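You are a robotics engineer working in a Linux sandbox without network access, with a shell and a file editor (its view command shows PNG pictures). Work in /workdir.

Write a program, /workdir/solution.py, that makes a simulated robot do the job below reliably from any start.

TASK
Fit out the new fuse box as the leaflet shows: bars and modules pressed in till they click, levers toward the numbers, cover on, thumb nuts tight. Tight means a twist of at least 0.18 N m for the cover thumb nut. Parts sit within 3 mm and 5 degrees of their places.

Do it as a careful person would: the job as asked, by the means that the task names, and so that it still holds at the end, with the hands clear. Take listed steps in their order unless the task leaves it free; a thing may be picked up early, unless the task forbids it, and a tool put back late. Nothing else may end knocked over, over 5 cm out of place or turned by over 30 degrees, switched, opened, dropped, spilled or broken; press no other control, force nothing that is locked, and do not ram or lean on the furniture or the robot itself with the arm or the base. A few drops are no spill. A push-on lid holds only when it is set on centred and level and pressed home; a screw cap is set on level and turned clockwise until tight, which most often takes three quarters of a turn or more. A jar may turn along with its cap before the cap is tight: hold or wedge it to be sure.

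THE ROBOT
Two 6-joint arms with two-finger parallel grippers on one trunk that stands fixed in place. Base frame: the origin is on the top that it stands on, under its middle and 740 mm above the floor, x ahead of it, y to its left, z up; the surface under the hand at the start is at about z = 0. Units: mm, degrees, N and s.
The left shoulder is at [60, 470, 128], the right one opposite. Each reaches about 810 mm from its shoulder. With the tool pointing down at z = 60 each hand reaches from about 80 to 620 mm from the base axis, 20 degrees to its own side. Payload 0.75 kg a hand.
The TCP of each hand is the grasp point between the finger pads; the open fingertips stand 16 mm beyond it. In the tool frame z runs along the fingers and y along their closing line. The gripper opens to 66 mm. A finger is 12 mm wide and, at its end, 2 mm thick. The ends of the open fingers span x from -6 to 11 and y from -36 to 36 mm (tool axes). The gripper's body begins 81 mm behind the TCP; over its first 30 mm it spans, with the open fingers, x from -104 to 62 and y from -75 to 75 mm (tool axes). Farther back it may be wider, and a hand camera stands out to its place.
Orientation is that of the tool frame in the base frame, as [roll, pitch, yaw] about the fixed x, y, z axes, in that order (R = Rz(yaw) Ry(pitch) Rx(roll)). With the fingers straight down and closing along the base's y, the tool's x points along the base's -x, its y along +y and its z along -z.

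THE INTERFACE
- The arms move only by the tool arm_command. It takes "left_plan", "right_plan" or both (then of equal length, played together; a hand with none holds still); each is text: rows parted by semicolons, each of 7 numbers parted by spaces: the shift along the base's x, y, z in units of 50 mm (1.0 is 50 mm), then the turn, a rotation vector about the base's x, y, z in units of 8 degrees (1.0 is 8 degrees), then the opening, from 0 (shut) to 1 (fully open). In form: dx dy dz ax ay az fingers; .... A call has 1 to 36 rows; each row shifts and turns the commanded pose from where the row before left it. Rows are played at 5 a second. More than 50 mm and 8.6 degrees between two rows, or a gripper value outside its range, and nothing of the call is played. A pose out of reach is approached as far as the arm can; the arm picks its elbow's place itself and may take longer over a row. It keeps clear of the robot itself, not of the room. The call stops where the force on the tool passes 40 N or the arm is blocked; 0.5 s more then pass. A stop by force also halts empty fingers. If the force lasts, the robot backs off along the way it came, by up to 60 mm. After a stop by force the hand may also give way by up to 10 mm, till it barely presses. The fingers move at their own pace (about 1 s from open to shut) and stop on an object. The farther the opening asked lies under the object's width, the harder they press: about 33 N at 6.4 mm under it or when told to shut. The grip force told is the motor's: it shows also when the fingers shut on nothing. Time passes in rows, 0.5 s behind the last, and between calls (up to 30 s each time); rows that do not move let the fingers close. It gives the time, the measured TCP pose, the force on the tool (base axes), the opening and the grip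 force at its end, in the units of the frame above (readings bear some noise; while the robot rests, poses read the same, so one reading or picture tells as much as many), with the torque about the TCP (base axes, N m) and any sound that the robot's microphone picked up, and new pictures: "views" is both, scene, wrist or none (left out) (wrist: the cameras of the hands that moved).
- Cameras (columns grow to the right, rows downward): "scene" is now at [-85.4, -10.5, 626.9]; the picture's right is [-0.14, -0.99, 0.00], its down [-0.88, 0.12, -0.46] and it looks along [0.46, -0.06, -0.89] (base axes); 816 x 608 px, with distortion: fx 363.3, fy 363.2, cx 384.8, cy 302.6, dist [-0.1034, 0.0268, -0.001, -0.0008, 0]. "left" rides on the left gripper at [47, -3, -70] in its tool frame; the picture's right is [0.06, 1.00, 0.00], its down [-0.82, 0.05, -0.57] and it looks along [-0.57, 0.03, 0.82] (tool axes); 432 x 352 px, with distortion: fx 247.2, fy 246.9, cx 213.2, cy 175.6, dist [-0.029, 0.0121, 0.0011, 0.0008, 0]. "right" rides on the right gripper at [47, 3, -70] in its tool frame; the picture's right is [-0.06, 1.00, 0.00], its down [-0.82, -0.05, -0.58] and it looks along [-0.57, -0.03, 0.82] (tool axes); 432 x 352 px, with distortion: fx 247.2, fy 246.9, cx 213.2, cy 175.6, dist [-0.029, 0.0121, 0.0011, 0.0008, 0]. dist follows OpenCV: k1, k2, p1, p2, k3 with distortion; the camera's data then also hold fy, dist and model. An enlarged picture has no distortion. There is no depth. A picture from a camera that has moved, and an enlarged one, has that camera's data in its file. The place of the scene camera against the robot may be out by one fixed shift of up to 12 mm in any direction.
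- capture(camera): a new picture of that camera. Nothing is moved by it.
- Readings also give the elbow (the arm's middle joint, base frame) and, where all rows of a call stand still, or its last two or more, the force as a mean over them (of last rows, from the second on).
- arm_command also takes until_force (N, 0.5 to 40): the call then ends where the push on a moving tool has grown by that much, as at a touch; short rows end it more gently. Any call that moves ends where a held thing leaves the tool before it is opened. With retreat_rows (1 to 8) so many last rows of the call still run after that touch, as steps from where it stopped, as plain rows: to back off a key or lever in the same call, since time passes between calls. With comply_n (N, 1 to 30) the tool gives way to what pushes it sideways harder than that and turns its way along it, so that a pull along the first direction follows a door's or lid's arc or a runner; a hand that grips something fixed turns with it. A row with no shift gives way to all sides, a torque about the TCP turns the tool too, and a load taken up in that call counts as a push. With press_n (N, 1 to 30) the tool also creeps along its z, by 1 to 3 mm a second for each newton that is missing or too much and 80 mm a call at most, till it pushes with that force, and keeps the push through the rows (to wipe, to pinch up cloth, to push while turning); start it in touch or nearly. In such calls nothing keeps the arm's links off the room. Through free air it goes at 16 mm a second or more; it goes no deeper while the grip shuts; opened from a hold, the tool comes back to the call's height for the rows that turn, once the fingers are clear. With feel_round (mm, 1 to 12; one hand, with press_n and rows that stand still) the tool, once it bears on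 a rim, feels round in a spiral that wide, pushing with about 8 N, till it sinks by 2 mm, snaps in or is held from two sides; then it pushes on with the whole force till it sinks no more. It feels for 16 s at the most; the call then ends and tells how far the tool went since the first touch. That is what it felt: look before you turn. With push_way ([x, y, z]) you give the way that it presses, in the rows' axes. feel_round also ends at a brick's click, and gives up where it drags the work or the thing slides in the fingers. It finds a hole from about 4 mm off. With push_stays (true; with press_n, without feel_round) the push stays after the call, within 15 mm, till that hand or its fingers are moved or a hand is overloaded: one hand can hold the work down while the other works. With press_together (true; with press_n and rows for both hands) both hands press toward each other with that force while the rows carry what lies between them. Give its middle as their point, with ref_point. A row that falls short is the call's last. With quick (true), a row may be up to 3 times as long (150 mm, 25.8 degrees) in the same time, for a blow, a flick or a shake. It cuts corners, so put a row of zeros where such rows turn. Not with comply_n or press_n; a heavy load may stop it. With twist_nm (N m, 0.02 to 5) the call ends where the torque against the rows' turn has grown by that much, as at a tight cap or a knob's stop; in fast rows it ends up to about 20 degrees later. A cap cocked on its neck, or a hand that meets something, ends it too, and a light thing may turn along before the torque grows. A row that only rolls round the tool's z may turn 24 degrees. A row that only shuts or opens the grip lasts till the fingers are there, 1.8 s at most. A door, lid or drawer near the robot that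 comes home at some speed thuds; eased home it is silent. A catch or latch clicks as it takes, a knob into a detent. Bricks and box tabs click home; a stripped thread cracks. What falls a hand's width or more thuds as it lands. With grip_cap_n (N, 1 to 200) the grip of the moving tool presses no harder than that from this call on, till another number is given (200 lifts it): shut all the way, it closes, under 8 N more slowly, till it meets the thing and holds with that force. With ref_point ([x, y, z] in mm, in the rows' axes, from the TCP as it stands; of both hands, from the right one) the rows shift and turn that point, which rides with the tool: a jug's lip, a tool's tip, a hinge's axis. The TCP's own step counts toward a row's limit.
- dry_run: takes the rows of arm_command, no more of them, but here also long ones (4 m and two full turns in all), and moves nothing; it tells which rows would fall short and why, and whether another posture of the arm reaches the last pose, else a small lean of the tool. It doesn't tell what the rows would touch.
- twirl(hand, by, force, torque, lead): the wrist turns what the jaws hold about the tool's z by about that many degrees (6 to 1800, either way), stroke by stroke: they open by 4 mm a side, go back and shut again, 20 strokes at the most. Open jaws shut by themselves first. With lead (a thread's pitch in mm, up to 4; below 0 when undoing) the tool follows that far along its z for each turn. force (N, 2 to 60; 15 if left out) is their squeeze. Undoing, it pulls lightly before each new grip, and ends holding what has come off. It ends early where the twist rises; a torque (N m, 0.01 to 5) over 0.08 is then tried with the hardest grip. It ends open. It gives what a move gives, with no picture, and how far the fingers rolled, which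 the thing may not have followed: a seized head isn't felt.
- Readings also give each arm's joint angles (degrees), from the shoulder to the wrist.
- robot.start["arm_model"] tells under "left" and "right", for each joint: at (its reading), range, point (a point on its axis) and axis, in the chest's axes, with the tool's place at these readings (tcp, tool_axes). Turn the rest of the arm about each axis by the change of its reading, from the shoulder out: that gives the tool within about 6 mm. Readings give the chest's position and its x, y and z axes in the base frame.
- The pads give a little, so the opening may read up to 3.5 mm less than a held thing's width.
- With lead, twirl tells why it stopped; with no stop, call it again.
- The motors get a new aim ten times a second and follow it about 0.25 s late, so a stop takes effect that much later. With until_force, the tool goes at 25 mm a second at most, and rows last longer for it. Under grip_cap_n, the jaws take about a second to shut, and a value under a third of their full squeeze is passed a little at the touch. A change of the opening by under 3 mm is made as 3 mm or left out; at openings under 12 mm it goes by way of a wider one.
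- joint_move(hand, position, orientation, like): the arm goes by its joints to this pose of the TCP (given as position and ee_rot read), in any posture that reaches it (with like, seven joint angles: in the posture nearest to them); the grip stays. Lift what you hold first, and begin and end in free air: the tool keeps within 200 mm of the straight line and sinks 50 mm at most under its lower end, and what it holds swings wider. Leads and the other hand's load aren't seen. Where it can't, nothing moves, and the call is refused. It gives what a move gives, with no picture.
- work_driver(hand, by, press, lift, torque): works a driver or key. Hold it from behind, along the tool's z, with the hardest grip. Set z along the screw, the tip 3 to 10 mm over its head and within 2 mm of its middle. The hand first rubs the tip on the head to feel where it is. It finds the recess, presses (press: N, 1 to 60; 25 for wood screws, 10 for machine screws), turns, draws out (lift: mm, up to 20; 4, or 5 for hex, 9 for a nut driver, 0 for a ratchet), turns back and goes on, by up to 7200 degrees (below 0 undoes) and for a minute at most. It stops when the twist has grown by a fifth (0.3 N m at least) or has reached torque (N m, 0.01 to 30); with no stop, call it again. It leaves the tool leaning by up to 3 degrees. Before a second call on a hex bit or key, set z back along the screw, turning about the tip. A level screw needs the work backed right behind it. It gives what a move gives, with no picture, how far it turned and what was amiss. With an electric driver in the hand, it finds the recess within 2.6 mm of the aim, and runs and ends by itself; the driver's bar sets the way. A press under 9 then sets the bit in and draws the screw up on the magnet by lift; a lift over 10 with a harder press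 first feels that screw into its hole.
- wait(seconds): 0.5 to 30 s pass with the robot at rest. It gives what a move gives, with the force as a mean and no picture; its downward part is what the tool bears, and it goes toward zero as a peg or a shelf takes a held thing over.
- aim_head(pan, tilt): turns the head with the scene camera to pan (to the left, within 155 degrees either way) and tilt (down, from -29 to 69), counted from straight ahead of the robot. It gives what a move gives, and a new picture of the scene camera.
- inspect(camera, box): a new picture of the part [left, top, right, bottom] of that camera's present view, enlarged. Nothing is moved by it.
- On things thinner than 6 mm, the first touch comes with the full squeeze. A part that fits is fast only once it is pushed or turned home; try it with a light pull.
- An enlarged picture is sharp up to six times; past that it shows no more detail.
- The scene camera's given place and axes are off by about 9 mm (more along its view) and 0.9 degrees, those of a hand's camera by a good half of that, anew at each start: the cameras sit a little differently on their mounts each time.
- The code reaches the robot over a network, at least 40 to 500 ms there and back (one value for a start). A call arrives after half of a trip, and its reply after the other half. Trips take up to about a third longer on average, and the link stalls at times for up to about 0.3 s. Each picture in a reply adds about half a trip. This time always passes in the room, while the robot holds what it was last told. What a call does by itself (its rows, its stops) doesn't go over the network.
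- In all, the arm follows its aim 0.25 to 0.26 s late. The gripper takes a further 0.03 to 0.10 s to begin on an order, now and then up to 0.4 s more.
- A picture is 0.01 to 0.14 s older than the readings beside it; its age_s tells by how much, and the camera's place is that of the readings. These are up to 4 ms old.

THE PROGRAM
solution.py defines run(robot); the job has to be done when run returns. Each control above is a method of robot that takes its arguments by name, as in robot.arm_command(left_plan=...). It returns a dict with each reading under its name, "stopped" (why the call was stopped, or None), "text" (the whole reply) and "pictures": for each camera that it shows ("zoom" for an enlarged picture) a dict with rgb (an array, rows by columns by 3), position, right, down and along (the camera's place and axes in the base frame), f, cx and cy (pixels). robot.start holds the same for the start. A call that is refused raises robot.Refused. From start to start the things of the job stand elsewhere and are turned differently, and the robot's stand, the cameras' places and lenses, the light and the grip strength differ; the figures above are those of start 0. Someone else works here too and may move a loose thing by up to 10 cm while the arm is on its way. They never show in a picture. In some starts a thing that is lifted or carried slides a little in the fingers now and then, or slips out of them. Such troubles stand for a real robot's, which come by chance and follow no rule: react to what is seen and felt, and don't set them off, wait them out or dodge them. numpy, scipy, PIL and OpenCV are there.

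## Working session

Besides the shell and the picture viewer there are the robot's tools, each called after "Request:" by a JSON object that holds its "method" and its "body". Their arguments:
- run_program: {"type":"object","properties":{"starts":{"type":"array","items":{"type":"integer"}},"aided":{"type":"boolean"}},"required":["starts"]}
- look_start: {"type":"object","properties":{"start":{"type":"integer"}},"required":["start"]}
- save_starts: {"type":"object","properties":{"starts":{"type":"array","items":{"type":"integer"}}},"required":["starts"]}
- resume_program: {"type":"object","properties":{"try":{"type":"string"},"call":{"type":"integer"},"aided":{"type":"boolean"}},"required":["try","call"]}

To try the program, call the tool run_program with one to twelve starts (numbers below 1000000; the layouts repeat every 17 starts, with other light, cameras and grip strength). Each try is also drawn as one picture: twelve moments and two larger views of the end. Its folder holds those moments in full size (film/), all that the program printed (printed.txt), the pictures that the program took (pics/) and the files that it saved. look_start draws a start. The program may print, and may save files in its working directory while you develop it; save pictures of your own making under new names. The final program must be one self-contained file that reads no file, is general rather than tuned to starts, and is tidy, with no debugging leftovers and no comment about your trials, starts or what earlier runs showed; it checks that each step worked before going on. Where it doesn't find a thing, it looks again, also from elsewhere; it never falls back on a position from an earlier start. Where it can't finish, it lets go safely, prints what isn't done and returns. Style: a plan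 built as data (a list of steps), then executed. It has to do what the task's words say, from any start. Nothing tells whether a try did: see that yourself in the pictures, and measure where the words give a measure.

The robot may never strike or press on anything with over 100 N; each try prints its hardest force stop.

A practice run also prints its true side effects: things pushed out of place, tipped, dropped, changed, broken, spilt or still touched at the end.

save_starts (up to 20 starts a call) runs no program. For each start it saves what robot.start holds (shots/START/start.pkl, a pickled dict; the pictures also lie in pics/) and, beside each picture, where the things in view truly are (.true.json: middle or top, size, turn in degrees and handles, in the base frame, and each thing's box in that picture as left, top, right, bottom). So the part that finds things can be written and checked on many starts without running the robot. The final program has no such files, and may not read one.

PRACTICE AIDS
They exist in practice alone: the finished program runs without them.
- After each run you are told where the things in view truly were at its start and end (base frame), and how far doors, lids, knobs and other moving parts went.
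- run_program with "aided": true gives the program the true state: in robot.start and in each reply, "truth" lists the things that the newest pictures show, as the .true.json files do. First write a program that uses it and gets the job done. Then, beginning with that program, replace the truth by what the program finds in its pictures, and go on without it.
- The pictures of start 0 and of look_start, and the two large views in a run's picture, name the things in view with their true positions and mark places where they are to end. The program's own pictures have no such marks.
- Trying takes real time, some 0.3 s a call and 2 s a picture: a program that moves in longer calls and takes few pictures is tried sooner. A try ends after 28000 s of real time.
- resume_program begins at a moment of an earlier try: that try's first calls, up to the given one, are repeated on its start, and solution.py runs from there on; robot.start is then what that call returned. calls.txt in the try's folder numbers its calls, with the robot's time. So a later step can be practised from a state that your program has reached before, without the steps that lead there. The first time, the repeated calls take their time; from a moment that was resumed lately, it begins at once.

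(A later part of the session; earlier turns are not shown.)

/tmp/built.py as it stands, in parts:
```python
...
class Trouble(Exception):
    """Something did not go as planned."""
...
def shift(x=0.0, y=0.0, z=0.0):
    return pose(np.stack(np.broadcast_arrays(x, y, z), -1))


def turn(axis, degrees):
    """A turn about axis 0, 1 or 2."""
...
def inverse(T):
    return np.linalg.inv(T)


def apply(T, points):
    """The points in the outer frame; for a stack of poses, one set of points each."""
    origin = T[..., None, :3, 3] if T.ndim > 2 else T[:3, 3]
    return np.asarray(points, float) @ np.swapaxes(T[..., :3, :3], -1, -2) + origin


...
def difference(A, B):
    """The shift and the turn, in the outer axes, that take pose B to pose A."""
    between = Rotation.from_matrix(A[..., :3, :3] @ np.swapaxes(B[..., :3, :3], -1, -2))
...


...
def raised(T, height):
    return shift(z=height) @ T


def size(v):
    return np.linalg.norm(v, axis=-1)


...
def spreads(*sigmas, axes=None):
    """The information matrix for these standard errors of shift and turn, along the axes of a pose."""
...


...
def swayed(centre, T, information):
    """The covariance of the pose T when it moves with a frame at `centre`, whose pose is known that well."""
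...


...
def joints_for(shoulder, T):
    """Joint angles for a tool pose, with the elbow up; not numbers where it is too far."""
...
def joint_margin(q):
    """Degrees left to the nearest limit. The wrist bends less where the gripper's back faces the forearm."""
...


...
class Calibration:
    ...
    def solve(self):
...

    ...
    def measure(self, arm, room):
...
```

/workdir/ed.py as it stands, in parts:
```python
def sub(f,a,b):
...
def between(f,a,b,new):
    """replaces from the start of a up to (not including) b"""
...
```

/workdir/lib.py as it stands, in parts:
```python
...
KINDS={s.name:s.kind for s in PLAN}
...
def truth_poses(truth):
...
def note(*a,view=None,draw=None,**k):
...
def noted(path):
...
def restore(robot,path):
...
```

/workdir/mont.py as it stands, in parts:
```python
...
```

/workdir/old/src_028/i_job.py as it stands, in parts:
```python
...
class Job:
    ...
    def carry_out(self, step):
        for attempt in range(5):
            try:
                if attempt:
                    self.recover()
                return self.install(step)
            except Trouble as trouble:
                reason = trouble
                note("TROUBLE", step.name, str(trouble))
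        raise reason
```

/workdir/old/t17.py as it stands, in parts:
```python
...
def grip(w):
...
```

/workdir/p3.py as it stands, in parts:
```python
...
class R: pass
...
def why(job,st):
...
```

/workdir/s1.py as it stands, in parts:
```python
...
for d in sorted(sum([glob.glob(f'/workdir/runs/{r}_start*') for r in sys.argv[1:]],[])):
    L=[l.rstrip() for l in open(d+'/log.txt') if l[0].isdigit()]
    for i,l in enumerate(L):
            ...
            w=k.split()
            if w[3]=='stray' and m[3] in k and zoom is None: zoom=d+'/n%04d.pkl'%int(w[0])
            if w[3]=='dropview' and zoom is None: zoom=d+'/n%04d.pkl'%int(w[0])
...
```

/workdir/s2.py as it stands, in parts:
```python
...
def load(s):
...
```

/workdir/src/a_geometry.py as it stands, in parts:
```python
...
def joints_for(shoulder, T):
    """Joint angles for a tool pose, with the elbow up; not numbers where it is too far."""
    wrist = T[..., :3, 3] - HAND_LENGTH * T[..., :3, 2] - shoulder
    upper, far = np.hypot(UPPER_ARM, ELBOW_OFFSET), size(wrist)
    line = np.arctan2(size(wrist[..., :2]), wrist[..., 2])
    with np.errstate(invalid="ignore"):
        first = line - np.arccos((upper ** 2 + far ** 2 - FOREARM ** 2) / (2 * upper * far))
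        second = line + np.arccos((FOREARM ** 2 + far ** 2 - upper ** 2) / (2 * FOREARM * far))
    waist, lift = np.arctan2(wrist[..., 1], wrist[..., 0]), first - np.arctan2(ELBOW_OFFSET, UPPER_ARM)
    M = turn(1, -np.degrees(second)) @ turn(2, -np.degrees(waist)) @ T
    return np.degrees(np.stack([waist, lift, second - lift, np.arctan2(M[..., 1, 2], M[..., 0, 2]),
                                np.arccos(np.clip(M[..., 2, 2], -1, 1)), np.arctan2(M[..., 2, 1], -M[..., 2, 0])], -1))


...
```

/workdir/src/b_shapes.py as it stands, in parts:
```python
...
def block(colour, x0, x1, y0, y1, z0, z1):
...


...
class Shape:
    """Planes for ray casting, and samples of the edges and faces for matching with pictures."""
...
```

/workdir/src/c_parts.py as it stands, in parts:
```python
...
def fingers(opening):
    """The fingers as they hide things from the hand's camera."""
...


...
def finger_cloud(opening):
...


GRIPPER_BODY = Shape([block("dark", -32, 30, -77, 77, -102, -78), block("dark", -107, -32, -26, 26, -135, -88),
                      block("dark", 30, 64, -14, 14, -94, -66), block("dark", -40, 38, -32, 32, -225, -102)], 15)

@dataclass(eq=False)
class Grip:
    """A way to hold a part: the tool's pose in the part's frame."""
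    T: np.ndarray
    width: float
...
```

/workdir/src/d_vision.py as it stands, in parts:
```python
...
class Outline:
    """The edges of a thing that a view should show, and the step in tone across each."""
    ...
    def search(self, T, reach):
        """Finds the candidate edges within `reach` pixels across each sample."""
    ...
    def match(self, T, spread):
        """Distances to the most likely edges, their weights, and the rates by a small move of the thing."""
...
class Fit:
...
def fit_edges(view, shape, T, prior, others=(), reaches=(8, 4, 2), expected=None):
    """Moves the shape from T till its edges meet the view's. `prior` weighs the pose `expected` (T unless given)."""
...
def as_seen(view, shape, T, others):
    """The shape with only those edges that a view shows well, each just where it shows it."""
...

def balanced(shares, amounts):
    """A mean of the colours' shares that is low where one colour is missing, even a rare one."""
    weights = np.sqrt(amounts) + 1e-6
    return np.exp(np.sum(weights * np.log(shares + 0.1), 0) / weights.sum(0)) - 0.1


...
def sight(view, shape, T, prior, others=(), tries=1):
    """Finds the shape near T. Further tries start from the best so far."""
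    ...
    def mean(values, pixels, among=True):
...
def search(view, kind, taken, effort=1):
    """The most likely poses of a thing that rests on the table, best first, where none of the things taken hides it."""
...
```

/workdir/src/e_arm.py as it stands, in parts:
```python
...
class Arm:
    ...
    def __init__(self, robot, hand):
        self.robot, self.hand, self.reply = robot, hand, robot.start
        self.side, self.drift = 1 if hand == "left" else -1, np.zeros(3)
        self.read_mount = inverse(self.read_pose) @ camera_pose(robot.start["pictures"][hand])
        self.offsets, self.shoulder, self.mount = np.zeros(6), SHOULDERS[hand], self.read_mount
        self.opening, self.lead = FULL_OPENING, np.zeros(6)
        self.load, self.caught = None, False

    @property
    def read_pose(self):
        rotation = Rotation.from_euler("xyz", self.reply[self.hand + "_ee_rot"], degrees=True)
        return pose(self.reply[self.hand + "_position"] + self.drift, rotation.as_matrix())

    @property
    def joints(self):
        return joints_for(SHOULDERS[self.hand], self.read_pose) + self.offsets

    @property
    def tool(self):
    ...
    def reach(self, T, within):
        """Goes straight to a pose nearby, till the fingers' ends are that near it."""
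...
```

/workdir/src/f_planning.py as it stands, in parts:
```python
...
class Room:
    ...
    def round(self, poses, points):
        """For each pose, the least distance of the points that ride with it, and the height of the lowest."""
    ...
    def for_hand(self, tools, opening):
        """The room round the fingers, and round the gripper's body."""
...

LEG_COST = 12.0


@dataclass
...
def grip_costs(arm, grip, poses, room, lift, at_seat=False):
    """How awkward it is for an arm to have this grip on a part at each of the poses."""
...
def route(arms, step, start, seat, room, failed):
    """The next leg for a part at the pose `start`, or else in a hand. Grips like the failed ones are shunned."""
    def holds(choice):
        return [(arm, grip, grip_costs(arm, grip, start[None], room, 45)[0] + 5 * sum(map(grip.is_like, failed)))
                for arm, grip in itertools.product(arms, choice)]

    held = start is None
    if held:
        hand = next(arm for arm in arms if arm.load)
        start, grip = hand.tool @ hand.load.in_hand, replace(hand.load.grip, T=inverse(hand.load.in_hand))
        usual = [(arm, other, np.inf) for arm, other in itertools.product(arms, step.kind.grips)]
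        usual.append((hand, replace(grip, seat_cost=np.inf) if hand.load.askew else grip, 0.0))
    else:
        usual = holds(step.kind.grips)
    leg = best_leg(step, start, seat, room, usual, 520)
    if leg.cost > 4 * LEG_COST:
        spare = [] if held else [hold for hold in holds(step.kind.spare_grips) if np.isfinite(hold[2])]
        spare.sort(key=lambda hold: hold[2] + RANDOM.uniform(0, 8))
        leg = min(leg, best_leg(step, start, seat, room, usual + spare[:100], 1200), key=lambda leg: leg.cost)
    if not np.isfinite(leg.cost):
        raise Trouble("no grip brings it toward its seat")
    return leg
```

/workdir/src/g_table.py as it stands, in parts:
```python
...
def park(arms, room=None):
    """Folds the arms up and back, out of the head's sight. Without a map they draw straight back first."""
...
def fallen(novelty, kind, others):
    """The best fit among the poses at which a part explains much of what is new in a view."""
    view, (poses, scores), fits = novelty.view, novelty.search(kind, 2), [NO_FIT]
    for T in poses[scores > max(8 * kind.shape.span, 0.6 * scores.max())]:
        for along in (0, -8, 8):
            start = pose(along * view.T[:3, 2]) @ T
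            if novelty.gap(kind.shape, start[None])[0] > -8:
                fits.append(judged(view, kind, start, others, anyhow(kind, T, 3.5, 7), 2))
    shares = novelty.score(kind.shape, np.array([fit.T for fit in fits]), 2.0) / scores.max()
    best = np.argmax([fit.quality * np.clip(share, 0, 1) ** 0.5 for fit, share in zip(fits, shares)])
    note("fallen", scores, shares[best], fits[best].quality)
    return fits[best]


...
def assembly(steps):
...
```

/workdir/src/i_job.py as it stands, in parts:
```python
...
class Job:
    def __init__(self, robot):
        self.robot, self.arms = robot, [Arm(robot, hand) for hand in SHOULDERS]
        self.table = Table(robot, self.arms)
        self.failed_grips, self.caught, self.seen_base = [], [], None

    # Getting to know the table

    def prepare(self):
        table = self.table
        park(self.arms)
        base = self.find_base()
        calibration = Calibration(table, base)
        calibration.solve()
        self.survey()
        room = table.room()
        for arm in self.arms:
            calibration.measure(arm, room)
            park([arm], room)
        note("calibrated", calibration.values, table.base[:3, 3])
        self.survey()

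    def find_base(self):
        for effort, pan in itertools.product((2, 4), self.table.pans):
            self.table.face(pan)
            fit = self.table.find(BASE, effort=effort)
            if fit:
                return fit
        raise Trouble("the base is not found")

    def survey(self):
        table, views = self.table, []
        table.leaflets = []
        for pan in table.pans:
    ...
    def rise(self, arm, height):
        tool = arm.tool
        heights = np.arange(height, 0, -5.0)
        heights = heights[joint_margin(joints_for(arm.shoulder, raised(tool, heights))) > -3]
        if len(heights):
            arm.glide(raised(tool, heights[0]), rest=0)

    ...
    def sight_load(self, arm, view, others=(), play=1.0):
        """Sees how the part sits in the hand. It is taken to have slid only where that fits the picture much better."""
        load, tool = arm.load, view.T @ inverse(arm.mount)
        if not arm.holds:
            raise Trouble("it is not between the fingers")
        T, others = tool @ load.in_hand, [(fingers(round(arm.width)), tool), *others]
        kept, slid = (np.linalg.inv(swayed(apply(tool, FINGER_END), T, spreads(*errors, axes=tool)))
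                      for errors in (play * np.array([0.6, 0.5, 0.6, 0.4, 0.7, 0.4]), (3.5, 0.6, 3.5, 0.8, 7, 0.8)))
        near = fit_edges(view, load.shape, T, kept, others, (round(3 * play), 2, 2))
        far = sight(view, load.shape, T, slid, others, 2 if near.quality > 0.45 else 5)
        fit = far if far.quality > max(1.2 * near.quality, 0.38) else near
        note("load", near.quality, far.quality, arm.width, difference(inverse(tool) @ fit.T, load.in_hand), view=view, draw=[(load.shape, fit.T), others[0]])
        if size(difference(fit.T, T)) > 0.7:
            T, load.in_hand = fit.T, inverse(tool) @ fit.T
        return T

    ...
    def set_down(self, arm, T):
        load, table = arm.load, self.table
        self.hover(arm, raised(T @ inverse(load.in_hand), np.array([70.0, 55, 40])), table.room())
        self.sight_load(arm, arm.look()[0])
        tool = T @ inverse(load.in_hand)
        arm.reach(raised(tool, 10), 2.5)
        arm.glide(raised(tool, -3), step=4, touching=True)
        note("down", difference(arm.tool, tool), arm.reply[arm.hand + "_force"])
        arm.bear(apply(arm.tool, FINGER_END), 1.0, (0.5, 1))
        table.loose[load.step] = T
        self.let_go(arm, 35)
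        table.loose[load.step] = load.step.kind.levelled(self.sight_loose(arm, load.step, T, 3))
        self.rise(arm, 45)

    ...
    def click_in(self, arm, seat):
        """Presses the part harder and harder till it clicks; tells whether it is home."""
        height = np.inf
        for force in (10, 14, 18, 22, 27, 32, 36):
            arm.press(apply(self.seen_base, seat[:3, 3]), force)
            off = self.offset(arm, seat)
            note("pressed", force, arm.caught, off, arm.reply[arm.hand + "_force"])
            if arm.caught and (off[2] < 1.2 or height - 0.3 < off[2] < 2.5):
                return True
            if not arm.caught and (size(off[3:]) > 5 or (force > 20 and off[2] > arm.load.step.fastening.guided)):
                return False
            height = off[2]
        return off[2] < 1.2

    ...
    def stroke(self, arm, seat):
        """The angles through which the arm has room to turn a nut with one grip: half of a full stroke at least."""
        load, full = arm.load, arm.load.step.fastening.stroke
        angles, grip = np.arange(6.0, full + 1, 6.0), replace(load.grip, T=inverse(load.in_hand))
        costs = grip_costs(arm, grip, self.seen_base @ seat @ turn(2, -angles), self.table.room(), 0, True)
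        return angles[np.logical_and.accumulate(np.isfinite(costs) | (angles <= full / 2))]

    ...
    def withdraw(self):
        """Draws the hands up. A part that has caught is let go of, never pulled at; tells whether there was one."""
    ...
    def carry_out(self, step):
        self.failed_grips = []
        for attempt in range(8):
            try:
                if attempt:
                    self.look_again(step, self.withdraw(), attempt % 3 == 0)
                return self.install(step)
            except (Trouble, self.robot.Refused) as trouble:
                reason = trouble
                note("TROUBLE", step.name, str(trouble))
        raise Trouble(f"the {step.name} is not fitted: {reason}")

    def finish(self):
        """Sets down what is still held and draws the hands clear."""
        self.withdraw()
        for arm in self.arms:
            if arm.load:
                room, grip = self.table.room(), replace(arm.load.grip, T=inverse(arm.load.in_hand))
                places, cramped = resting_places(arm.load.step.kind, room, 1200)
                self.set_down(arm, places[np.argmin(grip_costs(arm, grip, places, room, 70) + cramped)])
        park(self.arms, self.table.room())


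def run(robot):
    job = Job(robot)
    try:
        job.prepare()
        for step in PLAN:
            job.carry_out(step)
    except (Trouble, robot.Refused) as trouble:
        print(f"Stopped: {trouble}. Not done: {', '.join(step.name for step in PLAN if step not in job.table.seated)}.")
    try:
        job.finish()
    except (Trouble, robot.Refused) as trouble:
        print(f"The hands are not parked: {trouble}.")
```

View /workdir/view/a.png

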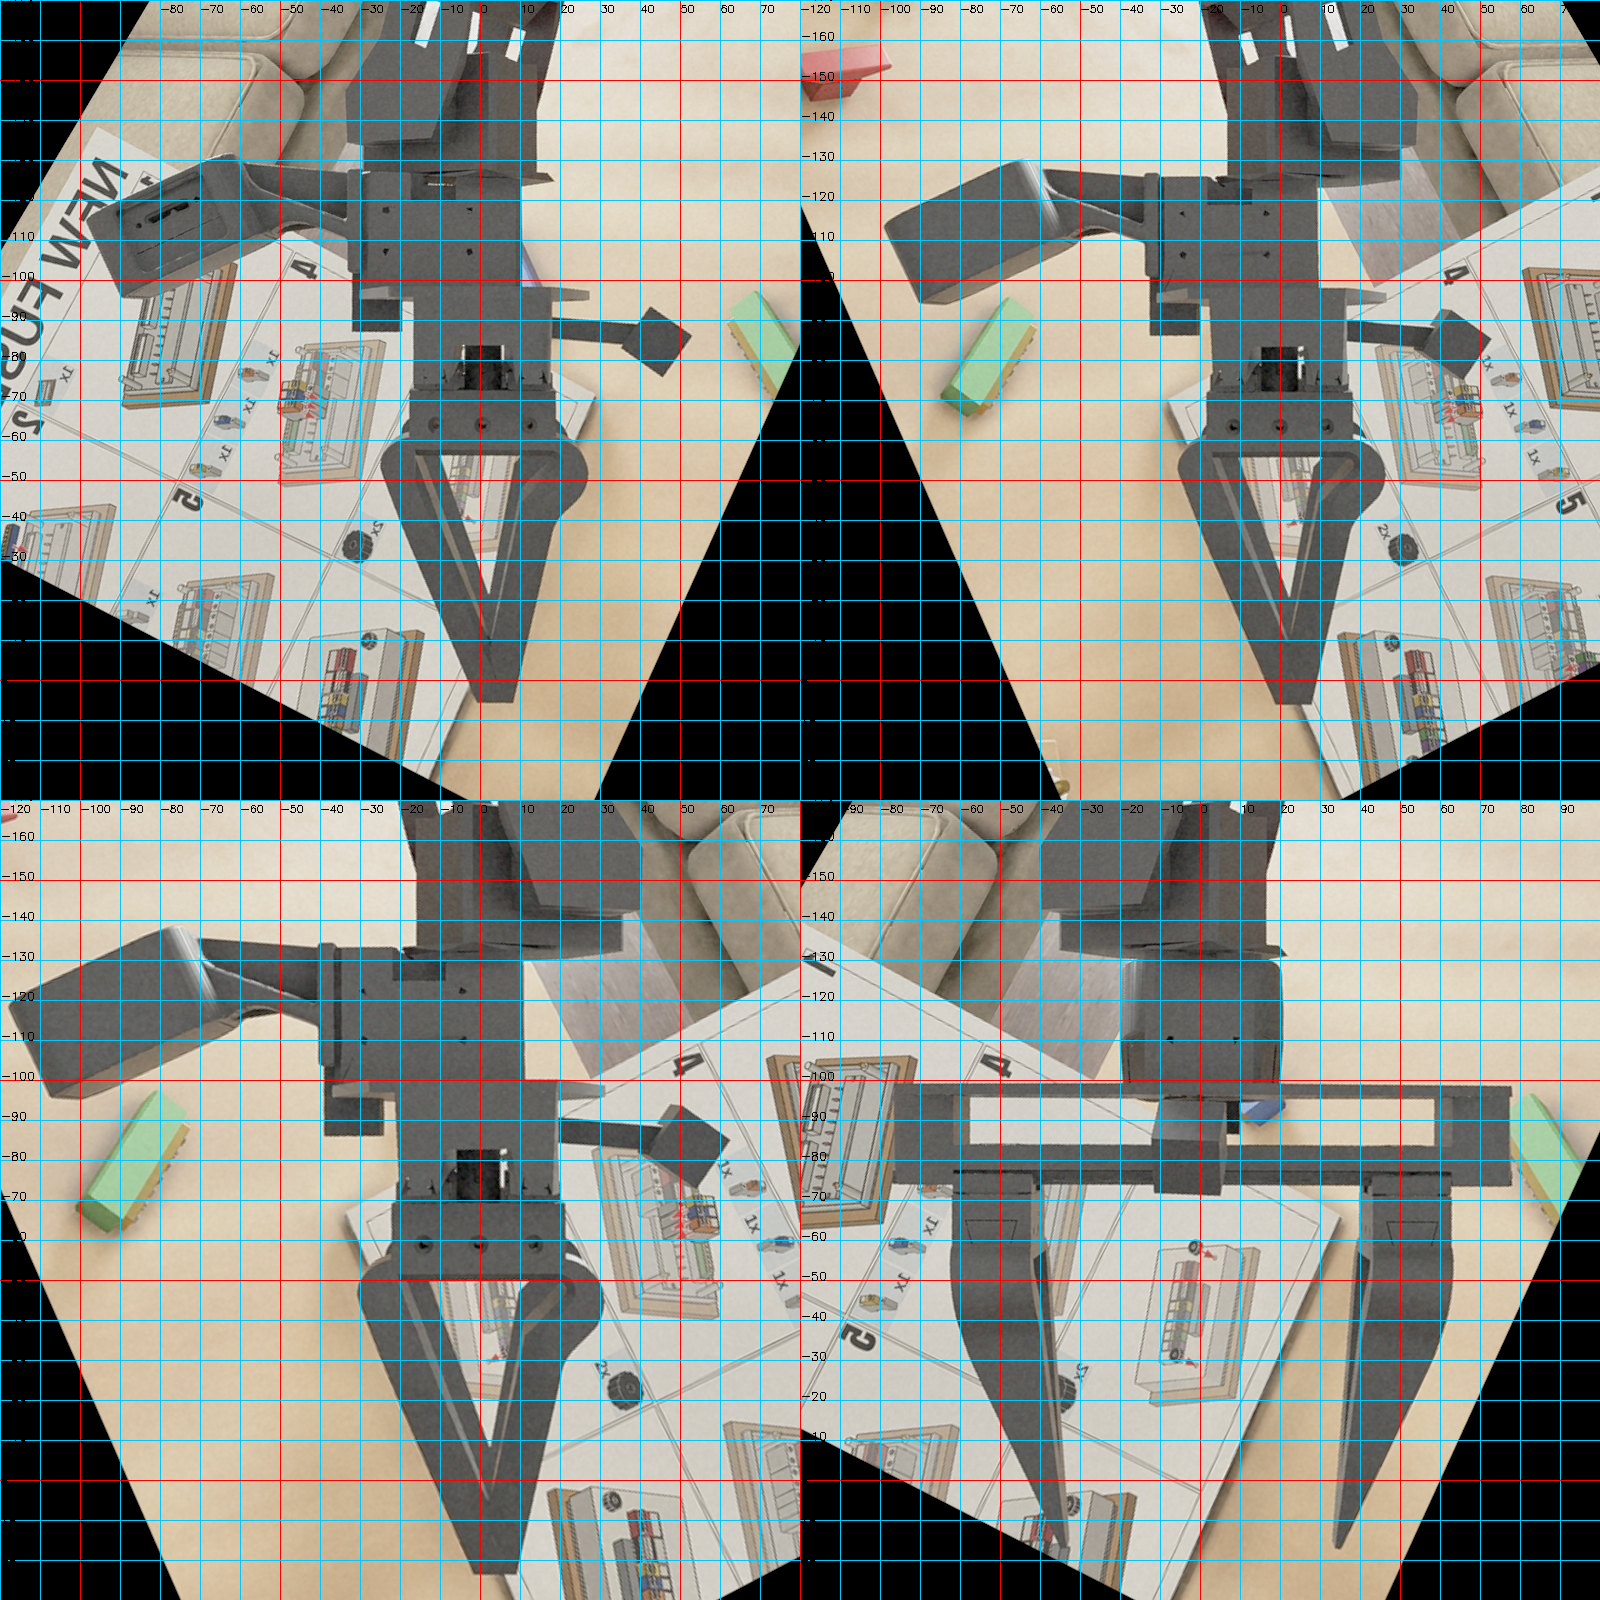

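```bash
cd /workdir; sed -n 35,162p src/b_shapes.py | grep -n "def cloud" -A14; sed -n 300,472p src/d_vision.py
```

```text
49:    def cloud(self):
50-        """Points all over the surface, for telling how near the shape comes to other things."""
51-        spacing = max(self.spacing, self.span / 22)
52-        points = [self.vertices]
53-        for hull in self.hulls:
54-            for a, b, c in hull.points[hull.simplices]:
55-                count = int(max(size(b - a), size(c - a), size(c - b)) / spacing * 1.5) + 1
56-                points.append([a + (i * (b - a) + j * (c - a)) / count for i in range(count + 1) for j in range(count + 1 - i)])
57-        points = np.vstack(points)
58-        return points[np.unique(np.floor(points / spacing), axis=0, return_index=True)[1]]
59-
60-    @cached_property
61-    def edges(self):
62-        """Points on the edges, their directions and the normals of the two faces that meet there."""
63-        rows = []
# Searching a picture for a thing that rests on the table
# ---------------------------------------------------------------------------

TABLE_LOW, TABLE_HIGH = np.array([-40.0, -1000.0]), np.array([700.0, 1000.0])


def facing(view, shape, poses):
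    """For each pose, the direction of the shape's sketch that is nearest to the view's."""
    return np.argmax(unit(apply(inverse(poses), view.eye[None])[:, 0] - shape.middle) @ shape.sketch.directions.T, 1)


def along_edges(view, shape, poses, side, ridges):
    """The points on the sketch's edges, and how far a map of ridges runs their way there."""
    points = apply(poses, shape.sketch.edge_points[side])
    pixels = view.project(points)
    x, y = np.moveaxis(unit(view.project(points + shape.sketch.edge_ways[side] @ poses[:, :3, :3].swapaxes(1, 2)) - pixels), -1, 0)
    ridges = sample(ridges, pixels)
    return points, np.maximum(ridges[..., 0] * (x * x - y * y) + ridges[..., 1] * 2 * x * y, -0.2)


def resemblance(view, shape, poses, allowed, blur, with_edges=True):
    """How well the shape matches the colours and edges of the allowed pixels at each of many poses."""
    def mean(values, pixels, among=True):
        usable = sample(allowed, pixels) * among
        amount = np.sum(0.25 * among + 0.75 * usable, 1)
        return np.sum(values * usable, 1) / (amount + 1e-6), amount

    sketch, side = shape.sketch, facing(view, shape, poses)
    faces, halo = (view.project(apply(poses, points[side])) for points in (sketch.face_points, sketch.halo_points))
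    solid = 1 - 0.85 * sample(view.ground, faces)
    shares = [mean(sample(view.likeness(colour), faces) * (1 if COLOUR_NAMES[colour] == "wood" else solid), faces,
                   sketch.face_colours[side] == colour) for colour in np.unique(shape.colours)]
    score = balanced(*np.swapaxes(shares, 0, 1)) * (0.3 + 0.7 * np.sqrt(mean(sample(view.ground, halo), halo)[0]))
    if not with_edges:
        return score
    points, ridges = along_edges(view, shape, poses, side, view.ridges(blur))
    return score * (0.25 + mean(ridges, view.project(points))[0])


def onto_pixels(view, kind, poses, pixels):
    """Shifts the poses, level, till some point of the thing's telling colour shows at the pixels."""
    sketch = kind.shape.sketch
    own = sketch.face_points[sketch.face_colours == COLOUR_NAMES.index(kind.colour)]
    points = apply(poses, own[RANDOM.integers(len(own), size=len(poses)), None])[:, 0]
    return pose(view.on_plane(pixels, points[:, 2]) - points) @ poses


def over_table(view, pixels, height):
    places = view.on_plane(pixels, height)[..., :2]
    return np.all((places > TABLE_LOW) & (places < TABLE_HIGH), -1)


def distinct(kind, poses, scores, count, apart):
    """The best poses, leaving out those that differ from a better one by less than `apart` of the thing's size."""
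    marks = apply(poses, np.array([kind.shape.low, kind.shape.high, kind.shape.middle]))
    marks = marks[:, 2 * (len(kind.symmetries) > 2):].reshape(len(poses), -1)
    scores, chosen = scores.copy(), []
    while len(chosen) < count and scores.max() > -np.inf:
        chosen.append(scores.argmax())
        scores[size(marks - marks[chosen[-1]]) < apart * kind.shape.span] = -np.inf
    return poses[chosen]


def fittest(view, kind, poses, score, axes, strides, effort, repeats=1):
    """Thins out the poses and improves them by ever smaller random moves, as long as the strides along these axes."""
    def scores_of(poses, blur, with_edges=True):
        return np.concatenate([score(part, blur, with_edges) for part in np.array_split(poses, 1 + len(poses) // 2000)])

    blur = max(1.0, round(kind.shape.span * view.scale(poses[:, :3, 3].mean(0)) / 40))
    poses = poses[np.argsort(-scores_of(poses, blur, False))[:3000 * effort]]
    poses = distinct(kind, poses, scores_of(poses, blur), 80 * effort, 0.2)
    for step, survivors in np.repeat([(0.06, 60), (0.05, 40), (0.035, 28), (0.025, 18), (0.015, 12), (0.01, 4)], repeats, 0):
        middles = pose(apply(poses, kind.shape.middle[None]), axes)
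        moves = RANDOM.standard_normal((len(poses), 16, 6)) * step * strides * (np.arange(16) > 0)[:, None]
        moves *= RANDOM.random(moves.shape) < 4 / np.count_nonzero(strides)
        tried = middles @ from_vector(moves) @ inverse(middles) @ poses[:, None]
        scores = scores_of(tried.reshape(-1, 4, 4), blur if step > 0.02 else max(1.0, blur / 2)).reshape(-1, 16)
        poses = distinct(kind, tried[np.arange(len(poses)), scores.argmax(1)], scores.max(1), survivors * effort, 0.15)
    return poses


def search(view, kind, taken, effort=1):
    """The most likely poses of a thing that rests on the table, best first, where none of the things taken hides it."""
    shape, allowed = kind.shape, np.float32(~view.silhouette(taken))
    pixels = np.argwhere(view.likeness(COLOUR_NAMES.index(kind.colour)) * allowed * (1 - view.ground) > 0.3)[:, ::-1]
    pixels = pixels[over_table(view, pixels, shape.high[2] / 2)]
    if not len(pixels):
        return np.zeros((0, 4, 4))
    count = effort * min(9000, 600 + 8 * len(pixels))
    poses = turn(2, RANDOM.uniform(-kind.swing, kind.swing, count)) @ kind.rests[RANDOM.integers(len(kind.rests), size=count)]
    return fittest(view, kind, onto_pixels(view, kind, poses, pixels[RANDOM.integers(len(pixels), size=count)]),
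                   lambda poses, *detail: resemblance(view, shape, poses, allowed, *detail),
                   None, np.array([0.7 * shape.span, 0.7 * shape.span, 0, 0, 0, min(kind.swing, 150)]), effort)


# ---------------------------------------------------------------------------
# Searching a picture for a part that has fallen and may lie in any way, on or against other things
# ---------------------------------------------------------------------------

FACES_DOWN = np.array([np.eye(4), turn(0, 90), turn(0, -90), turn(1, 90), turn(1, -90), turn(0, 180)])
EDGE_WIDTH, EDGE_PAR = 8.0, 0.3  # an edge counts like a strip of colour that wide, by how much stronger it shows than that


class Novelty:
    """What a view shows beyond the known things. The scenery and the clutter may look like anything."""

    def __init__(self, view, things, scenery, clutter):
        def full(values, grow=1, how=cv2.INTER_LINEAR):
            values = cv2.resize(np.float32(values).reshape(*grid.shape[:2], -1), (view.width, view.height), interpolation=how)
            return cv2.dilate(values, np.ones((grow, grow), np.uint8))

        grid = np.dstack(np.meshgrid(np.arange(1, view.width, 3), np.arange(1, view.height, 3)))
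        pixels = grid.reshape(-1, 2)
        which, colours, shade, depth = map(np.concatenate, zip(*(view.render(part, things + scenery) for part in np.array_split(pixels, 8))))
        cluttered = (clutter[tuple(cells_of(view.on_plane(pixels, 0)).T)] > 0) | ~over_table(view, pixels, 0)
        self.view, self.heights, self.maps = view, relief(things), {}
        self.free = 1 - full((which >= len(things)) | ((which < 0) & cluttered), 5)
        self.explained = np.max([view.ground] + [view.likeness(colour) * full(colours == colour, 5) for colour in np.unique(colours)], 0)
        self.depth = full(np.minimum(depth, 5000), how=cv2.INTER_NEAREST)
        self.expected = View(dict(rgb=np.uint8(full(PALETTE[colours] * shade[:, None])), f=view.f, cx=0, cy=0), view.T)
        self.scale = view.scale(view.on_plane(np.array([view.width, view.height]) / 2, 30))
        missing = EDGE_PAR * size(self.expected.ridges(2.0)) - np.sum(view.ridges(2.0) * self.expected.ridges(2.0), -1)
        self.missing = cv2.GaussianBlur(missing, (0, 0), 3 * self.scale) * self.free * EDGE_WIDTH * self.scale / 4

    def gain(self, colour, blur):
        """For each pixel, how much better a face of this colour would explain it, and the known edges missing there."""
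        if (colour, blur) not in self.maps:
            gain = np.log((self.view.likeness(colour) * (1 - 0.85 * self.view.ground) + 0.1) / (self.explained + 0.1))
            self.maps[colour, blur] = cv2.GaussianBlur(np.minimum(gain, 3 * self.free), (0, 0), blur) + self.missing
        return self.maps[colour, blur]

    def ridges(self, blur):
        if blur not in self.maps:
            known = np.clip(1.5 * np.sum(unit(self.view.ridges(blur)) * self.expected.ridges(max(blur, 2.0)), -1), 0, 1)
            self.maps[blur] = self.view.ridges(blur) * ((1 - 0.8 * known) * self.free)[..., None]
        return self.maps[blur]

    def gap(self, shape, poses):
        """How far the shape is above what it could rest on."""
        points = apply(poses, shape.cloud[::1 + len(shape.cloud) // 120])
        return (points[..., 2] - self.heights[tuple(np.moveaxis(cells_of(points), -1, 0))]).min(1)

    def score(self, shape, poses, blur, whole=True):
        """How much the shape would explain at each pose, in square millimetres; less where it floats or sinks in."""
        def in_sight(points):
            return np.clip((sample(self.depth, view.project(points)) - (points - view.eye) @ view.T[:3, 2]) / 8 + 2, 0, 1)

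        view, sketch, side = self.view, shape.sketch, facing(self.view, shape, poses)
        points, zoom = apply(poses, sketch.face_points[side]), view.scale(poses[:, :3, 3]) / self.scale
        pixels = view.project(points)
        gains = sum(sample(self.gain(colour, blur), pixels) * (sketch.face_colours[side] == colour) for colour in np.unique(shape.colours))
        score = np.sum(gains * in_sight(points) * sketch.face_areas[side], 1) * zoom ** 2
        if not whole:
            return score
        points, ridges = along_edges(view, shape, poses, side, self.ridges(blur))
        score += np.mean((ridges - EDGE_PAR) * in_sight(points), 1) * sketch.edge_length[side] * EDGE_WIDTH * zoom
        return score - 0.4 * shape.span * np.maximum(np.abs(self.gap(shape, poses) + 1) - 3, 0)

    def search(self, kind, effort):
        """The most likely poses of a part, best first, and their scores."""
        view, shape, count = self.view, kind.shape, 12000 * effort
        fresh = view.likeness(COLOUR_NAMES.index(kind.colour)) * (1 - view.ground) * self.free * (1.05 - self.explained)
        chances = np.float64(cv2.GaussianBlur(fresh, (0, 0), 2 * self.scale)).ravel() ** 2 + 1e-12
        pixels = np.column_stack(np.divmod(RANDOM.choice(len(chances), count, p=chances / chances.sum()), view.width)[::-1])
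        poses = turn(2, RANDOM.uniform(-180, 180, count)) @ FACES_DOWN[RANDOM.integers(len(FACES_DOWN), size=count)]
        poses = moved(poses, RANDOM.standard_normal((count, 6)) * (0, 0, 0, 1, 1, 0) * RANDOM.choice((2, 6, 15, 35), (count, 1)))
        poses = onto_pixels(view, kind, raised(poses, 40), pixels)
        for _ in range(3):
            rays = apply(poses, shape.middle[None])[:, 0] - view.eye
            poses = pose(rays * (-self.gap(shape, poses) / rays[:, 2])[:, None]) @ poses
        poses = fittest(view, kind, poses, lambda *arguments: self.score(shape, *arguments), view.T[:3, :3],
                        np.r_[shape.span * np.array([0.7, 0.7, 1.4]), 150, 150, 150], effort, 3)
        return poses, self.score(shape, poses, max(1.0, round(self.scale)))
```

```bash
cd /workdir; python - <<'E'
from ed import *
# 1 full stretch
between('a','''    """Joint angles for a tool pose, with the elbow up; not numbers''','''    waist, lift =''','''    """Joint angles for a tool pose, with the elbow up; not numbers where it is well beyond the stretched arm."""
    wrist = T[..., :3, 3] - HAND_LENGTH * T[..., :3, 2] - shoulder
    upper, far = np.hypot(UPPER_ARM, ELBOW_OFFSET), size(wrist)
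    far = np.where(far < upper + FOREARM + 8, np.clip(far, 10, upper + FOREARM - 0.001), np.nan)
    line = np.arctan2(size(wrist[..., :2]), wrist[..., 2])
    first = line - np.arccos((upper ** 2 + far ** 2 - FOREARM ** 2) / (2 * upper * far))
    second = line + np.arccos((FOREARM ** 2 + far ** 2 - upper ** 2) / (2 * FOREARM * far))
''')
sub('i','raised(tool, heights))) > -3]','raised(tool, heights))) > -1]')
# 2 snug
sub('d','''def balanced(shares, amounts):''','''def snugness(view, shape, T, others):
    """The share of the shape's edges that a view shows just where they should be."""
    outline = Outline(view, shape, T, others, 2000)
    if not len(outline.local):
        return 0.0
    outline.search(T, 1)
    return outline.match(T, 0.4)[1].mean()


def balanced(shares, amounts):''')
# 5 body
between('c','GRIPPER_BODY = ','''

@dataclass(eq=False)
class Grip''','''GRIPPER_BODY = Shape([block("dark", -18, 18, -76, 76, -100, -73), block("dark", -36, 30, -38, 38, -100, -86),
                      block("dark", -114, -32, -24, 24, -137, -93), block("dark", 18, 63, -13, 13, -95, -72),
                      block("dark", -40, 38, -32, 32, -225, -100)], 14)
''')
sub('g','''2.0) / scores.max()''','''2.0) / max(scores.max(), 1.0)''')
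E
cat > b4.py <<'E'
# replay of in-hand tracking with and without the snugness test
from lib import *
import re
def seqs(run):
    out=[];L=[l.split() for l in open(run+'/log.txt') if re.match(r'\d+ c\d',l)];cur=None
    for i,w in enumerate(L):
        t=' '.join(w[3:]);p=run+'/n%04d.pkl'%int(w[0])
        if t.startswith('leg '): step=[s for s in PLAN if t[4:].startswith(s.name)][0]
        elif t.startswith('grip '): cur=dict(step=step,load=[],n=w[0]);out.append(cur)
        elif t.startswith('load ') and cur: cur['load'].append((p,run+'/n%04d.pkl'%int(L[i+1][0]) if L[i+1][3]=='base' else None,float(w[6]),' '.join(L[min(i+2,len(L)-1)][3:6])))
    return out
def poses(p): return pickle.load(open(p,'rb'))['poses']
def track(view,tool,shape,H,w,others,snug):
    T,others=tool@H,[(fingers(round(w)),tool),*others]
    kept,slid=(np.linalg.inv(swayed(apply(tool,FINGER_END),T,spreads(*e,axes=tool))) for e in ((.6,.5,.6,.4,.7,.4),(3.5,.6,3.5,.8,7,.8)))
    near=fit_edges(view,shape,T,kept,others,(3,2,2));far=sight(view,shape,T,slid,others,2 if near.quality>0.45 else 5)
    fit=far if far.quality>max(1.2*near.quality,0.38) else near
    a,b=snugness(view,shape,T,others),snugness(view,shape,fit.T,others);d=size(difference(fit.T,T))
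    return (inverse(tool)@fit.T if d>0.7 and b>snug*a else H),a,b,d
def err(sh,A,B): return size(apply(A,sh.vertices)-apply(B,sh.vertices)).mean()
for run in sys.argv[1:]:
    for pk in seqs(run):
        if len(pk['load'])<4: continue
        st=pk['step'];box=assembly(tuple(PLAN[:PLAN.index(st)]));p,_,w,_=pk['load'][0];v,P=noted(p);H=H0=inverse(P[1])@P[0]
        sh=as_seen(v,st.kind.shape,P[0],[(fingers(round(w)),P[1])]);out=[];worst=0
        for p,nb,w,what in pk['load'][1:]:
            v,P=noted(p);H,a,b,d=track(v,P[1],sh,H,w,[(box,poses(nb)[0])] if nb else [],1.1);e=err(st.kind.shape,H,H0),err(st.kind.shape,inverse(P[1])@P[0],H0);worst=max(worst,*e)
            out.append('%.1f/%.1f'%e+('(%.2f>%.2f)'%(a,b) if d>0.7 else ''))
        if worst>1.2: print(run[-3:],pk['n'],st.name[:9],*out,what,flush=True)
E
(python b4.py runs/036_start130 runs/036_start116 runs/033_start77 runs/033_start92 > /tmp/o1 2>&1 &  python b4.py runs/036_start118 runs/033_start103 runs/033_start105 runs/033_start106 > /tmp/o2 2>&1; wait); cat /tmp/o1 /tmp/o2
```

```text
130 159 earth bar 0.0/0.7 0.0/0.6 0.0/0.5 0.0/0.7 0.0/0.8 0.0/1.7 0.0/2.4 0.0/3.0(0.44>0.45) 0.3/3.0(0.41>0.46) 0.3/3.1 0.3/3.2 0.3/3.4 pressed 36 True
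130 268 earth bar 0.0/0.1 0.0/0.0 0.0/0.1 0.0/0.1 0.0/0.3 0.4/0.4(0.51>0.60) 2.2/2.2(0.29>0.55) 3.4/3.4(0.32>0.47) pressed 36 True
130 368 earth bar 0.0/0.0 0.0/0.0 0.0/0.1 0.0/0.2 0.0/0.2 0.9/0.9(0.46>0.65) 0.9/1.2 1.8/1.8(0.42>0.62) pressed 36 True
130 800 cover 0.0/0.4 0.0/0.4 0.0/0.4 0.0/0.4 0.0/0.4 0.0/0.4 0.0/0.4 0.0/0.4 0.8/0.8(0.28>0.65) 0.8/0.7 0.8/0.7 0.8/0.6 5.0/5.0(0.10>0.65) 5.0/5.0 9.9/9.9(0.18>0.62) 9.9/9.9 11.3/11.3(0.31>0.62) 11.3/11.3 11.3/11.3 10.6/10.6(0.27>0.55) 10.6/10.8 laid [ 2.6
116 276 earth lea 0.0/0.0 0.0/0.1 0.0/0.2 0.0/0.1 0.0/0.2 1.9/1.9(0.12>0.72) 1.9/2.0 1.9/1.9 1.9/1.8 pressed 18 True
116 556 cover 0.0/0.8 5.7/6.0(0.04>0.61) 5.7/6.0 5.7/6.0 5.7/6.3 6.0/6.4(0.33>0.59) laid [ 0.9
116 600 first thu 0.0/0.2 0.0/0.2 0.0/0.2 0.0/0.1 0.0/0.1 3.8/3.7(0.02>0.43) lowered [ 1.1
t92 103 neutral b 0.0/0.6 1.1/1.5(0.43>0.65) 1.1/1.7 1.1/1.6(0.57>0.54) 1.1/1.5(0.59>0.54) 1.1/1.5 1.0/1.5(0.49>0.58) 1.0/1.5 1.0/1.5 pressed 22 True
t92 184 earth bar 0.0/0.0 2.2/2.2(0.37>0.55) 2.2/2.4 2.2/2.4 2.2/2.5 2.2/2.4 2.2/2.4 2.2/2.2 pressed 18 True
t92 629 blank mod 0.0/0.2 0.0/0.1 0.0/0.1 0.0/0.1 1.0/1.0(0.32>0.47) 1.0/1.0 1.0/1.1 1.2/1.2(0.34>0.47) pressed 18 True
t92 665 cover 0.8/0.8(0.47>0.69) 0.8/0.7 0.8/0.7 0.8/0.6 0.8/0.7 0.8/0.8 0.8/0.7 3.6/3.7(0.29>0.69) 3.6/3.6 3.6/3.4 3.6/3.6 laid [ 1.6
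t92 710 first thu 0.0/0.2 0.0/0.4 0.0/0.2 0.0/0.2 3.6/3.7(0.13>0.32) 3.6/3.6(0.06>0.31) loose first thumb
t92 742 first thu 0.0/0.3 0.0/0.6(0.22>0.23) 0.0/1.1(0.21>0.21) 0.0/1.6(0.22>0.21) 0.5/3.3(0.20>0.23) lowered [ 0.5
t92 911 second th 0.0/0.3 0.3/0.3(0.67>0.76) 0.3/0.3 0.3/0.2 1.8/1.8(0.06>0.24) lowered [-0. -0.4
118 215 earth bar 0.0/0.1 0.0/0.1 0.0/0.2 0.0/0.2 0.0/0.2 0.7/0.7(0.36>0.46) 0.7/0.9 0.7/1.3(0.46>0.49) 0.7/1.4(0.47>0.50) pressed 22 True
118 380 yellow br 0.0/0.2 2.5/2.7(0.12>0.58) 2.5/2.8 2.5/2.7 2.5/2.7 2.5/2.7 2.5/2.6 2.5/2.5 pressed 18 True
118 624 cover 0.0/0.4 0.0/0.4 0.0/0.3 0.0/0.3 0.0/0.3 1.0/1.1(0.28>0.55) 1.9/1.9(0.34>0.58) laid [ 1.5
118 657 first thu 0.0/0.5 0.7/0.7(0.51>0.68) 0.7/0.7 0.7/0.7 1.4/1.4(0.10>0.12) lowered [-0.7 -0.8
105 576 cover 0.0/0.6 0.0/0.8 0.0/0.7 0.0/0.7 0.0/0.9 0.0/1.2 laid [-1.3 -0.5
105 606 first thu 0.0/0.2 0.0/0.2 0.0/0.3 0.0/0.2 1.2/1.2(0.01>0.29) lowered [ 0.2
106 572 cover 0.0/0.1 0.0/0.1 0.0/0.2 0.0/0.2 1.4/1.4(0.27>0.59) 1.4/1.5 laid [-1.3 0.2
```

```bash
cd /workdir; python - <<'E'
from ed import *
sub('i','''        if size(difference(fit.T, T)) > 0.7:
            T, load''','''        before, after = (snugness(view, load.shape, P, others) for P in (T, fit.T))
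        if size(difference(fit.T, T)) > 0.7 and after > 1.1 * before:
            T, load''')
sub('i','height - 0.3 < off[2] < 2.5','height - 0.3 < off[2] < 4.5')
sub('i','''    @property
    def askew(self):''','''    def held(self, back=0.0, **changes):
        """The grip as it has turned out, or with the hand that much farther back."""
        return replace(self.grip, T=inverse(self.in_hand) @ shift(z=-back), **changes)

    @property
    def askew(self):''')
sub('i','''        tool = T @ inverse(load.in_hand)
        arm.reach(raised(tool, 10), 2.5)''','''        tool = T @ inverse(load.in_hand)
        tool = raised(tool, max(0.0, 1.0 - apply(tool, finger_cloud(round(arm.width)))[:, 2].min()))
        arm.reach(raised(tool, 10), 2.5)''')
sub('i','''        angles, grip = np.arange(6.0, full + 1, 6.0), replace(load.grip, T=inverse(load.in_hand))
        costs = grip_costs(arm, grip, self''','''        angles = np.arange(6.0, full + 1, 6.0)
        costs = grip_costs(arm, load.held(), self''')
sub('i','''                room, grip = self.table.room(), replace(arm.load.grip, T=inverse(arm.load.in_hand))
''','''                room, grip = self.table.room(), arm.load.held(DROP)
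''')
sub('f','''        start, grip = hand.tool @ hand.load.in_hand, replace(hand.load.grip, T=inverse(hand.load.in_hand))
        usual = [(arm, other, np.inf) for arm, other in itertools.product(arms, step.kind.grips)]
        usual.append((hand, replace(grip, seat_cost=np.inf) if hand.load.askew else grip, 0.0))
''','''        load, start = hand.load, hand.tool @ hand.load.in_hand
        usual = [(arm, other, np.inf) for arm, other in itertools.product(arms, step.kind.grips)]
        usual += [(hand, load.held(seat_cost=np.inf if load.askew else load.grip.seat_cost), 0.0),
                  (hand, load.held(DROP, seat_cost=np.inf), LEG_COST)]
''')
sub('f','''LEG_COST = 12.0
''','''LEG_COST = 12.0
DROP = 7.0  # a part may be let go this far over the table, where the fingers stand out beyond it
''')
sub('i','''        self.failed_grips, self.caught, self.seen_base = [], [], None
''','''        self.failed_grips, self.caught, self.seen_base = [], [], None
        self.mishaps = (Trouble, robot.Refused, ValueError, IndexError)  # the last two come from degenerate fits
''')
between('i','''    def prepare(self):''','''    def find_base''','''    def prepare(self):
        for _ in range(3):
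            try:
                self.withdraw()
                return self.calibrate()
            except self.mishaps as mishap:
                reason = mishap
                note("TROUBLE", str(mishap))
        raise Trouble(f"the table is not made out: {reason}")

    def calibrate(self):
        table = self.table
        table.base, table.loose = None, {}
        park(self.arms)
        calibration = Calibration(table, self.find_base())
        calibration.solve()
        self.survey()
        room = table.room()
        for arm in self.arms:
            calibration.measure(arm, room)
            park([arm], room)
        note("calibrated", calibration.values, table.base[:3, 3])
        self.survey()

''')
sub('i','''            except (Trouble, self.robot.Refused) as trouble:
                reason = trouble
                note("TROUBLE", step.name, str(trouble))''','''            except self.mishaps as mishap:
                reason = mishap
                note("TROUBLE", step.name, repr(mishap))''')
sub('i','''    except (Trouble, robot.Refused) as trouble:
        print(f"Stopped''','''    except Trouble as trouble:
        print(f"Stopped''')
sub('i','''    except (Trouble, robot.Refused) as trouble:
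        print(f"The hands are not parked: {trouble}.")''','''    except job.mishaps as mishap:
        print(f"The hands are not parked: {mishap}.")''')
E
cat > /tmp/d1.py <<'E'
import sys;sys.path.insert(0,'/workdir')
from p3 import *
r=R();r.Refused=Exception;job=restore(r,'runs/036_start117/state_prep.pkl');t=job.table;st=PLAN[0]
why(job,st)
room=t.room(st)
for g in st.kind.spare_grips:
    c=grip_costs(job.arms[0],g,t.loose[st][None],room,45)[0]
    tool=(t.loose[st]@g.T)[None]
    if np.isfinite(c): print(c,apply(g.T,FINGER_END),tool[0,:3,2],room.for_hand(tool,g.opening),joint_margin(joints_for(job.arms[0].shoulder,tool)))
leg=route(job.arms,st,t.loose[st],t.base@st.seat,room,[]);print(leg.cost,leg.to)
E
python /tmp/d1.py
```

```text
left 2 m 17 19 f 13 b 0 fa 20 cost inf
left 3 m 18 20 f 8 b 0 fa 18 cost inf
left 14 m 25 28 f 0 b 0 fa -2 cost inf
left 15 m 26 28 f 0 b 0 fa -4 cost inf
left 26 m 28 31 f 0 b 0 fa 18 cost inf
left 27 m 28 31 f 0 b 0 fa 20 cost inf
16.812127410785987 [25.  -2.  11.5] [-0. -0. -1.] (array([27.]), array([9.])) [12.36]
19.312127410785987 [25.  -2.  11.5] [-0. -0. -1.] (array([29.]), array([9.])) [12.36]
53.24554539646185 [[  0.97   0.    -0.22 387.7 ]
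 [ -0.22   0.    -0.97 369.29]
 [  0.     1.     0.     7.  ]
 [  0.     0.     0.     1.  ]]
```

```bash
cd /workdir; cat > /tmp/m1.py <<'E'
import sys;sys.path.insert(0,'/workdir')
from lib import *
import json
from scipy.spatial import cKDTree
def foot(kind,T):
    v=apply(T,kind.shape.vertices)[:,:2];h=v[ConvexHull(v).vertices];return np.vstack([np.linspace(a,b,40) for a,b in zip(h,np.roll(h,1,0))])
for n in range(17):
    S=pickle.load(open(f'shots/{n}/start.pkl','rb'));tr=json.load(open(f'shots/{n}/pics/000_scene.true.json'))
    tr=tr if isinstance(tr,list) else tr[[k for k in tr if isinstance(tr[k],list)][0]]
    P=truth_poses(tr)
    if 'leaflet' in P: P['leaflet']=P['leaflet']@turn(2,90)
    F={k:foot(KINDS[k],T) for k,T in P.items()};out=[]
    d=sorted((round(cKDTree(F[a]).query(F[b])[0].min()),a,b) for a,b in itertools.combinations(F,2))
    far={k:round(min(size((apply(T,KINDS[k].shape.middle)-s)[:2]) for s in SHOULDERS.values())) for k,T in P.items() if k!='leaflet'}
    print(n,[(x,a[:6]) for x,a,b in d if b=='leaflet'][:3],[(x,a[:6],b[:6]) for x,a,b in d if b!='leaflet'][:2],sorted([(v,k[:7]) for k,v in far.items()])[-3:],'near',min(far.values()))
E
python /tmp/m1.py
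```

```text
0 [(21, 'neutra'), (37, 'second'), (69, 'blank ')] [(25, 'yellow', 'green '), (26, 'base', 'blue b')] [(469, 'first t'), (470, 'second '), (539, 'neutral')] near 162
1 [] [(0, 'base', 'blank '), (16, 'yellow', 'green ')] [(465, 'earth b'), (515, 'main sw'), (565, 'neutral')] near 187
2 [(29, 'neutra'), (38, 'first '), (58, 'main s')] [(16, 'yellow', 'green '), (24, 'base', 'earth ')] [(471, 'neutral'), (530, 'first t'), (567, 'second ')] near 175
3 [(69, 'neutra'), (70, 'main s'), (71, 'blank ')] [(23, 'blue b', 'green '), (27, 'orange', 'purple')] [(471, 'neutral'), (491, 'main sw'), (510, 'second ')] near 160
4 [] [(19, 'yellow', 'green '), (24, 'yellow', 'blank ')] [(506, 'earth b'), (561, 'first t'), (570, 'neutral')] near 142
5 [(33, 'cover'), (41, 'main s'), (44, 'neutra')] [(29, 'blue b', 'green '), (32, 'base', 'blue b')] [(488, 'earth b'), (551, 'main sw'), (553, 'neutral')] near 206
6 [] [(13, 'orange', 'blank '), (15, 'yellow', 'purple')] [(421, 'cover'), (495, 'earth b'), (535, 'neutral')] near 170
7 [(55, 'blank '), (86, 'main s'), (98, 'first ')] [(20, 'yellow', 'green '), (21, 'base', 'blank ')] [(470, 'base'), (482, 'first t'), (571, 'blank m')] near 171
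8 [(21, 'blank '), (23, 'earth '), (62, 'neutra')] [(20, 'blue b', 'green '), (21, 'earth ', 'blank ')] [(480, 'second '), (500, 'blank m'), (569, 'earth l')] near 241
9 [(26, 'earth '), (50, 'neutra'), (53, 'second')] [(20, 'base', 'cover'), (24, 'orange', 'purple')] [(499, 'earth b'), (544, 'neutral'), (568, 'second ')] near 176
10 [(32, 'first '), (44, 'main s'), (59, 'neutra')] [(18, 'blue b', 'green '), (19, 'orange', 'purple')] [(501, 'earth l'), (518, 'first t'), (570, 'neutral')] near 194
11 [(30, 'neutra'), (41, 'first '), (55, 'second')] [(20, 'base', 'green '), (43, 'main s', 'yellow')] [(511, 'base'), (572, 'earth b'), (575, 'first t')] near 133
12 [(44, 'earth '), (48, 'neutra'), (63, 'main s')] [(22, 'yellow', 'green '), (29, 'main s', 'green ')] [(473, 'main sw'), (534, 'earth b'), (545, 'first t')] near 185
13 [(41, 'blank '), (56, 'first '), (62, 'neutra')] [(20, 'base', 'blue b'), (20, 'earth ', 'orange')] [(506, 'second '), (510, 'blank m'), (546, 'neutral')] near 174
14 [(29, 'main s'), (41, 'first '), (65, 'blank ')] [(21, 'base', 'blue b'), (21, 'main s', 'blank ')] [(485, 'base'), (492, 'main sw'), (601, 'first t')] near 170
15 [(38, 'earth '), (38, 'neutra'), (80, 'first ')] [(25, 'yellow', 'green '), (26, 'base', 'blue b')] [(526, 'first t'), (570, 'second '), (572, 'neutral')] near 201
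16 [(26, 'first '), (46, 'earth '), (66, 'second')] [(23, 'base', 'cover'), (28, 'orange', 'purple')] [(463, 'earth b'), (486, 'earth l'), (577, 'first t')] near 158
```

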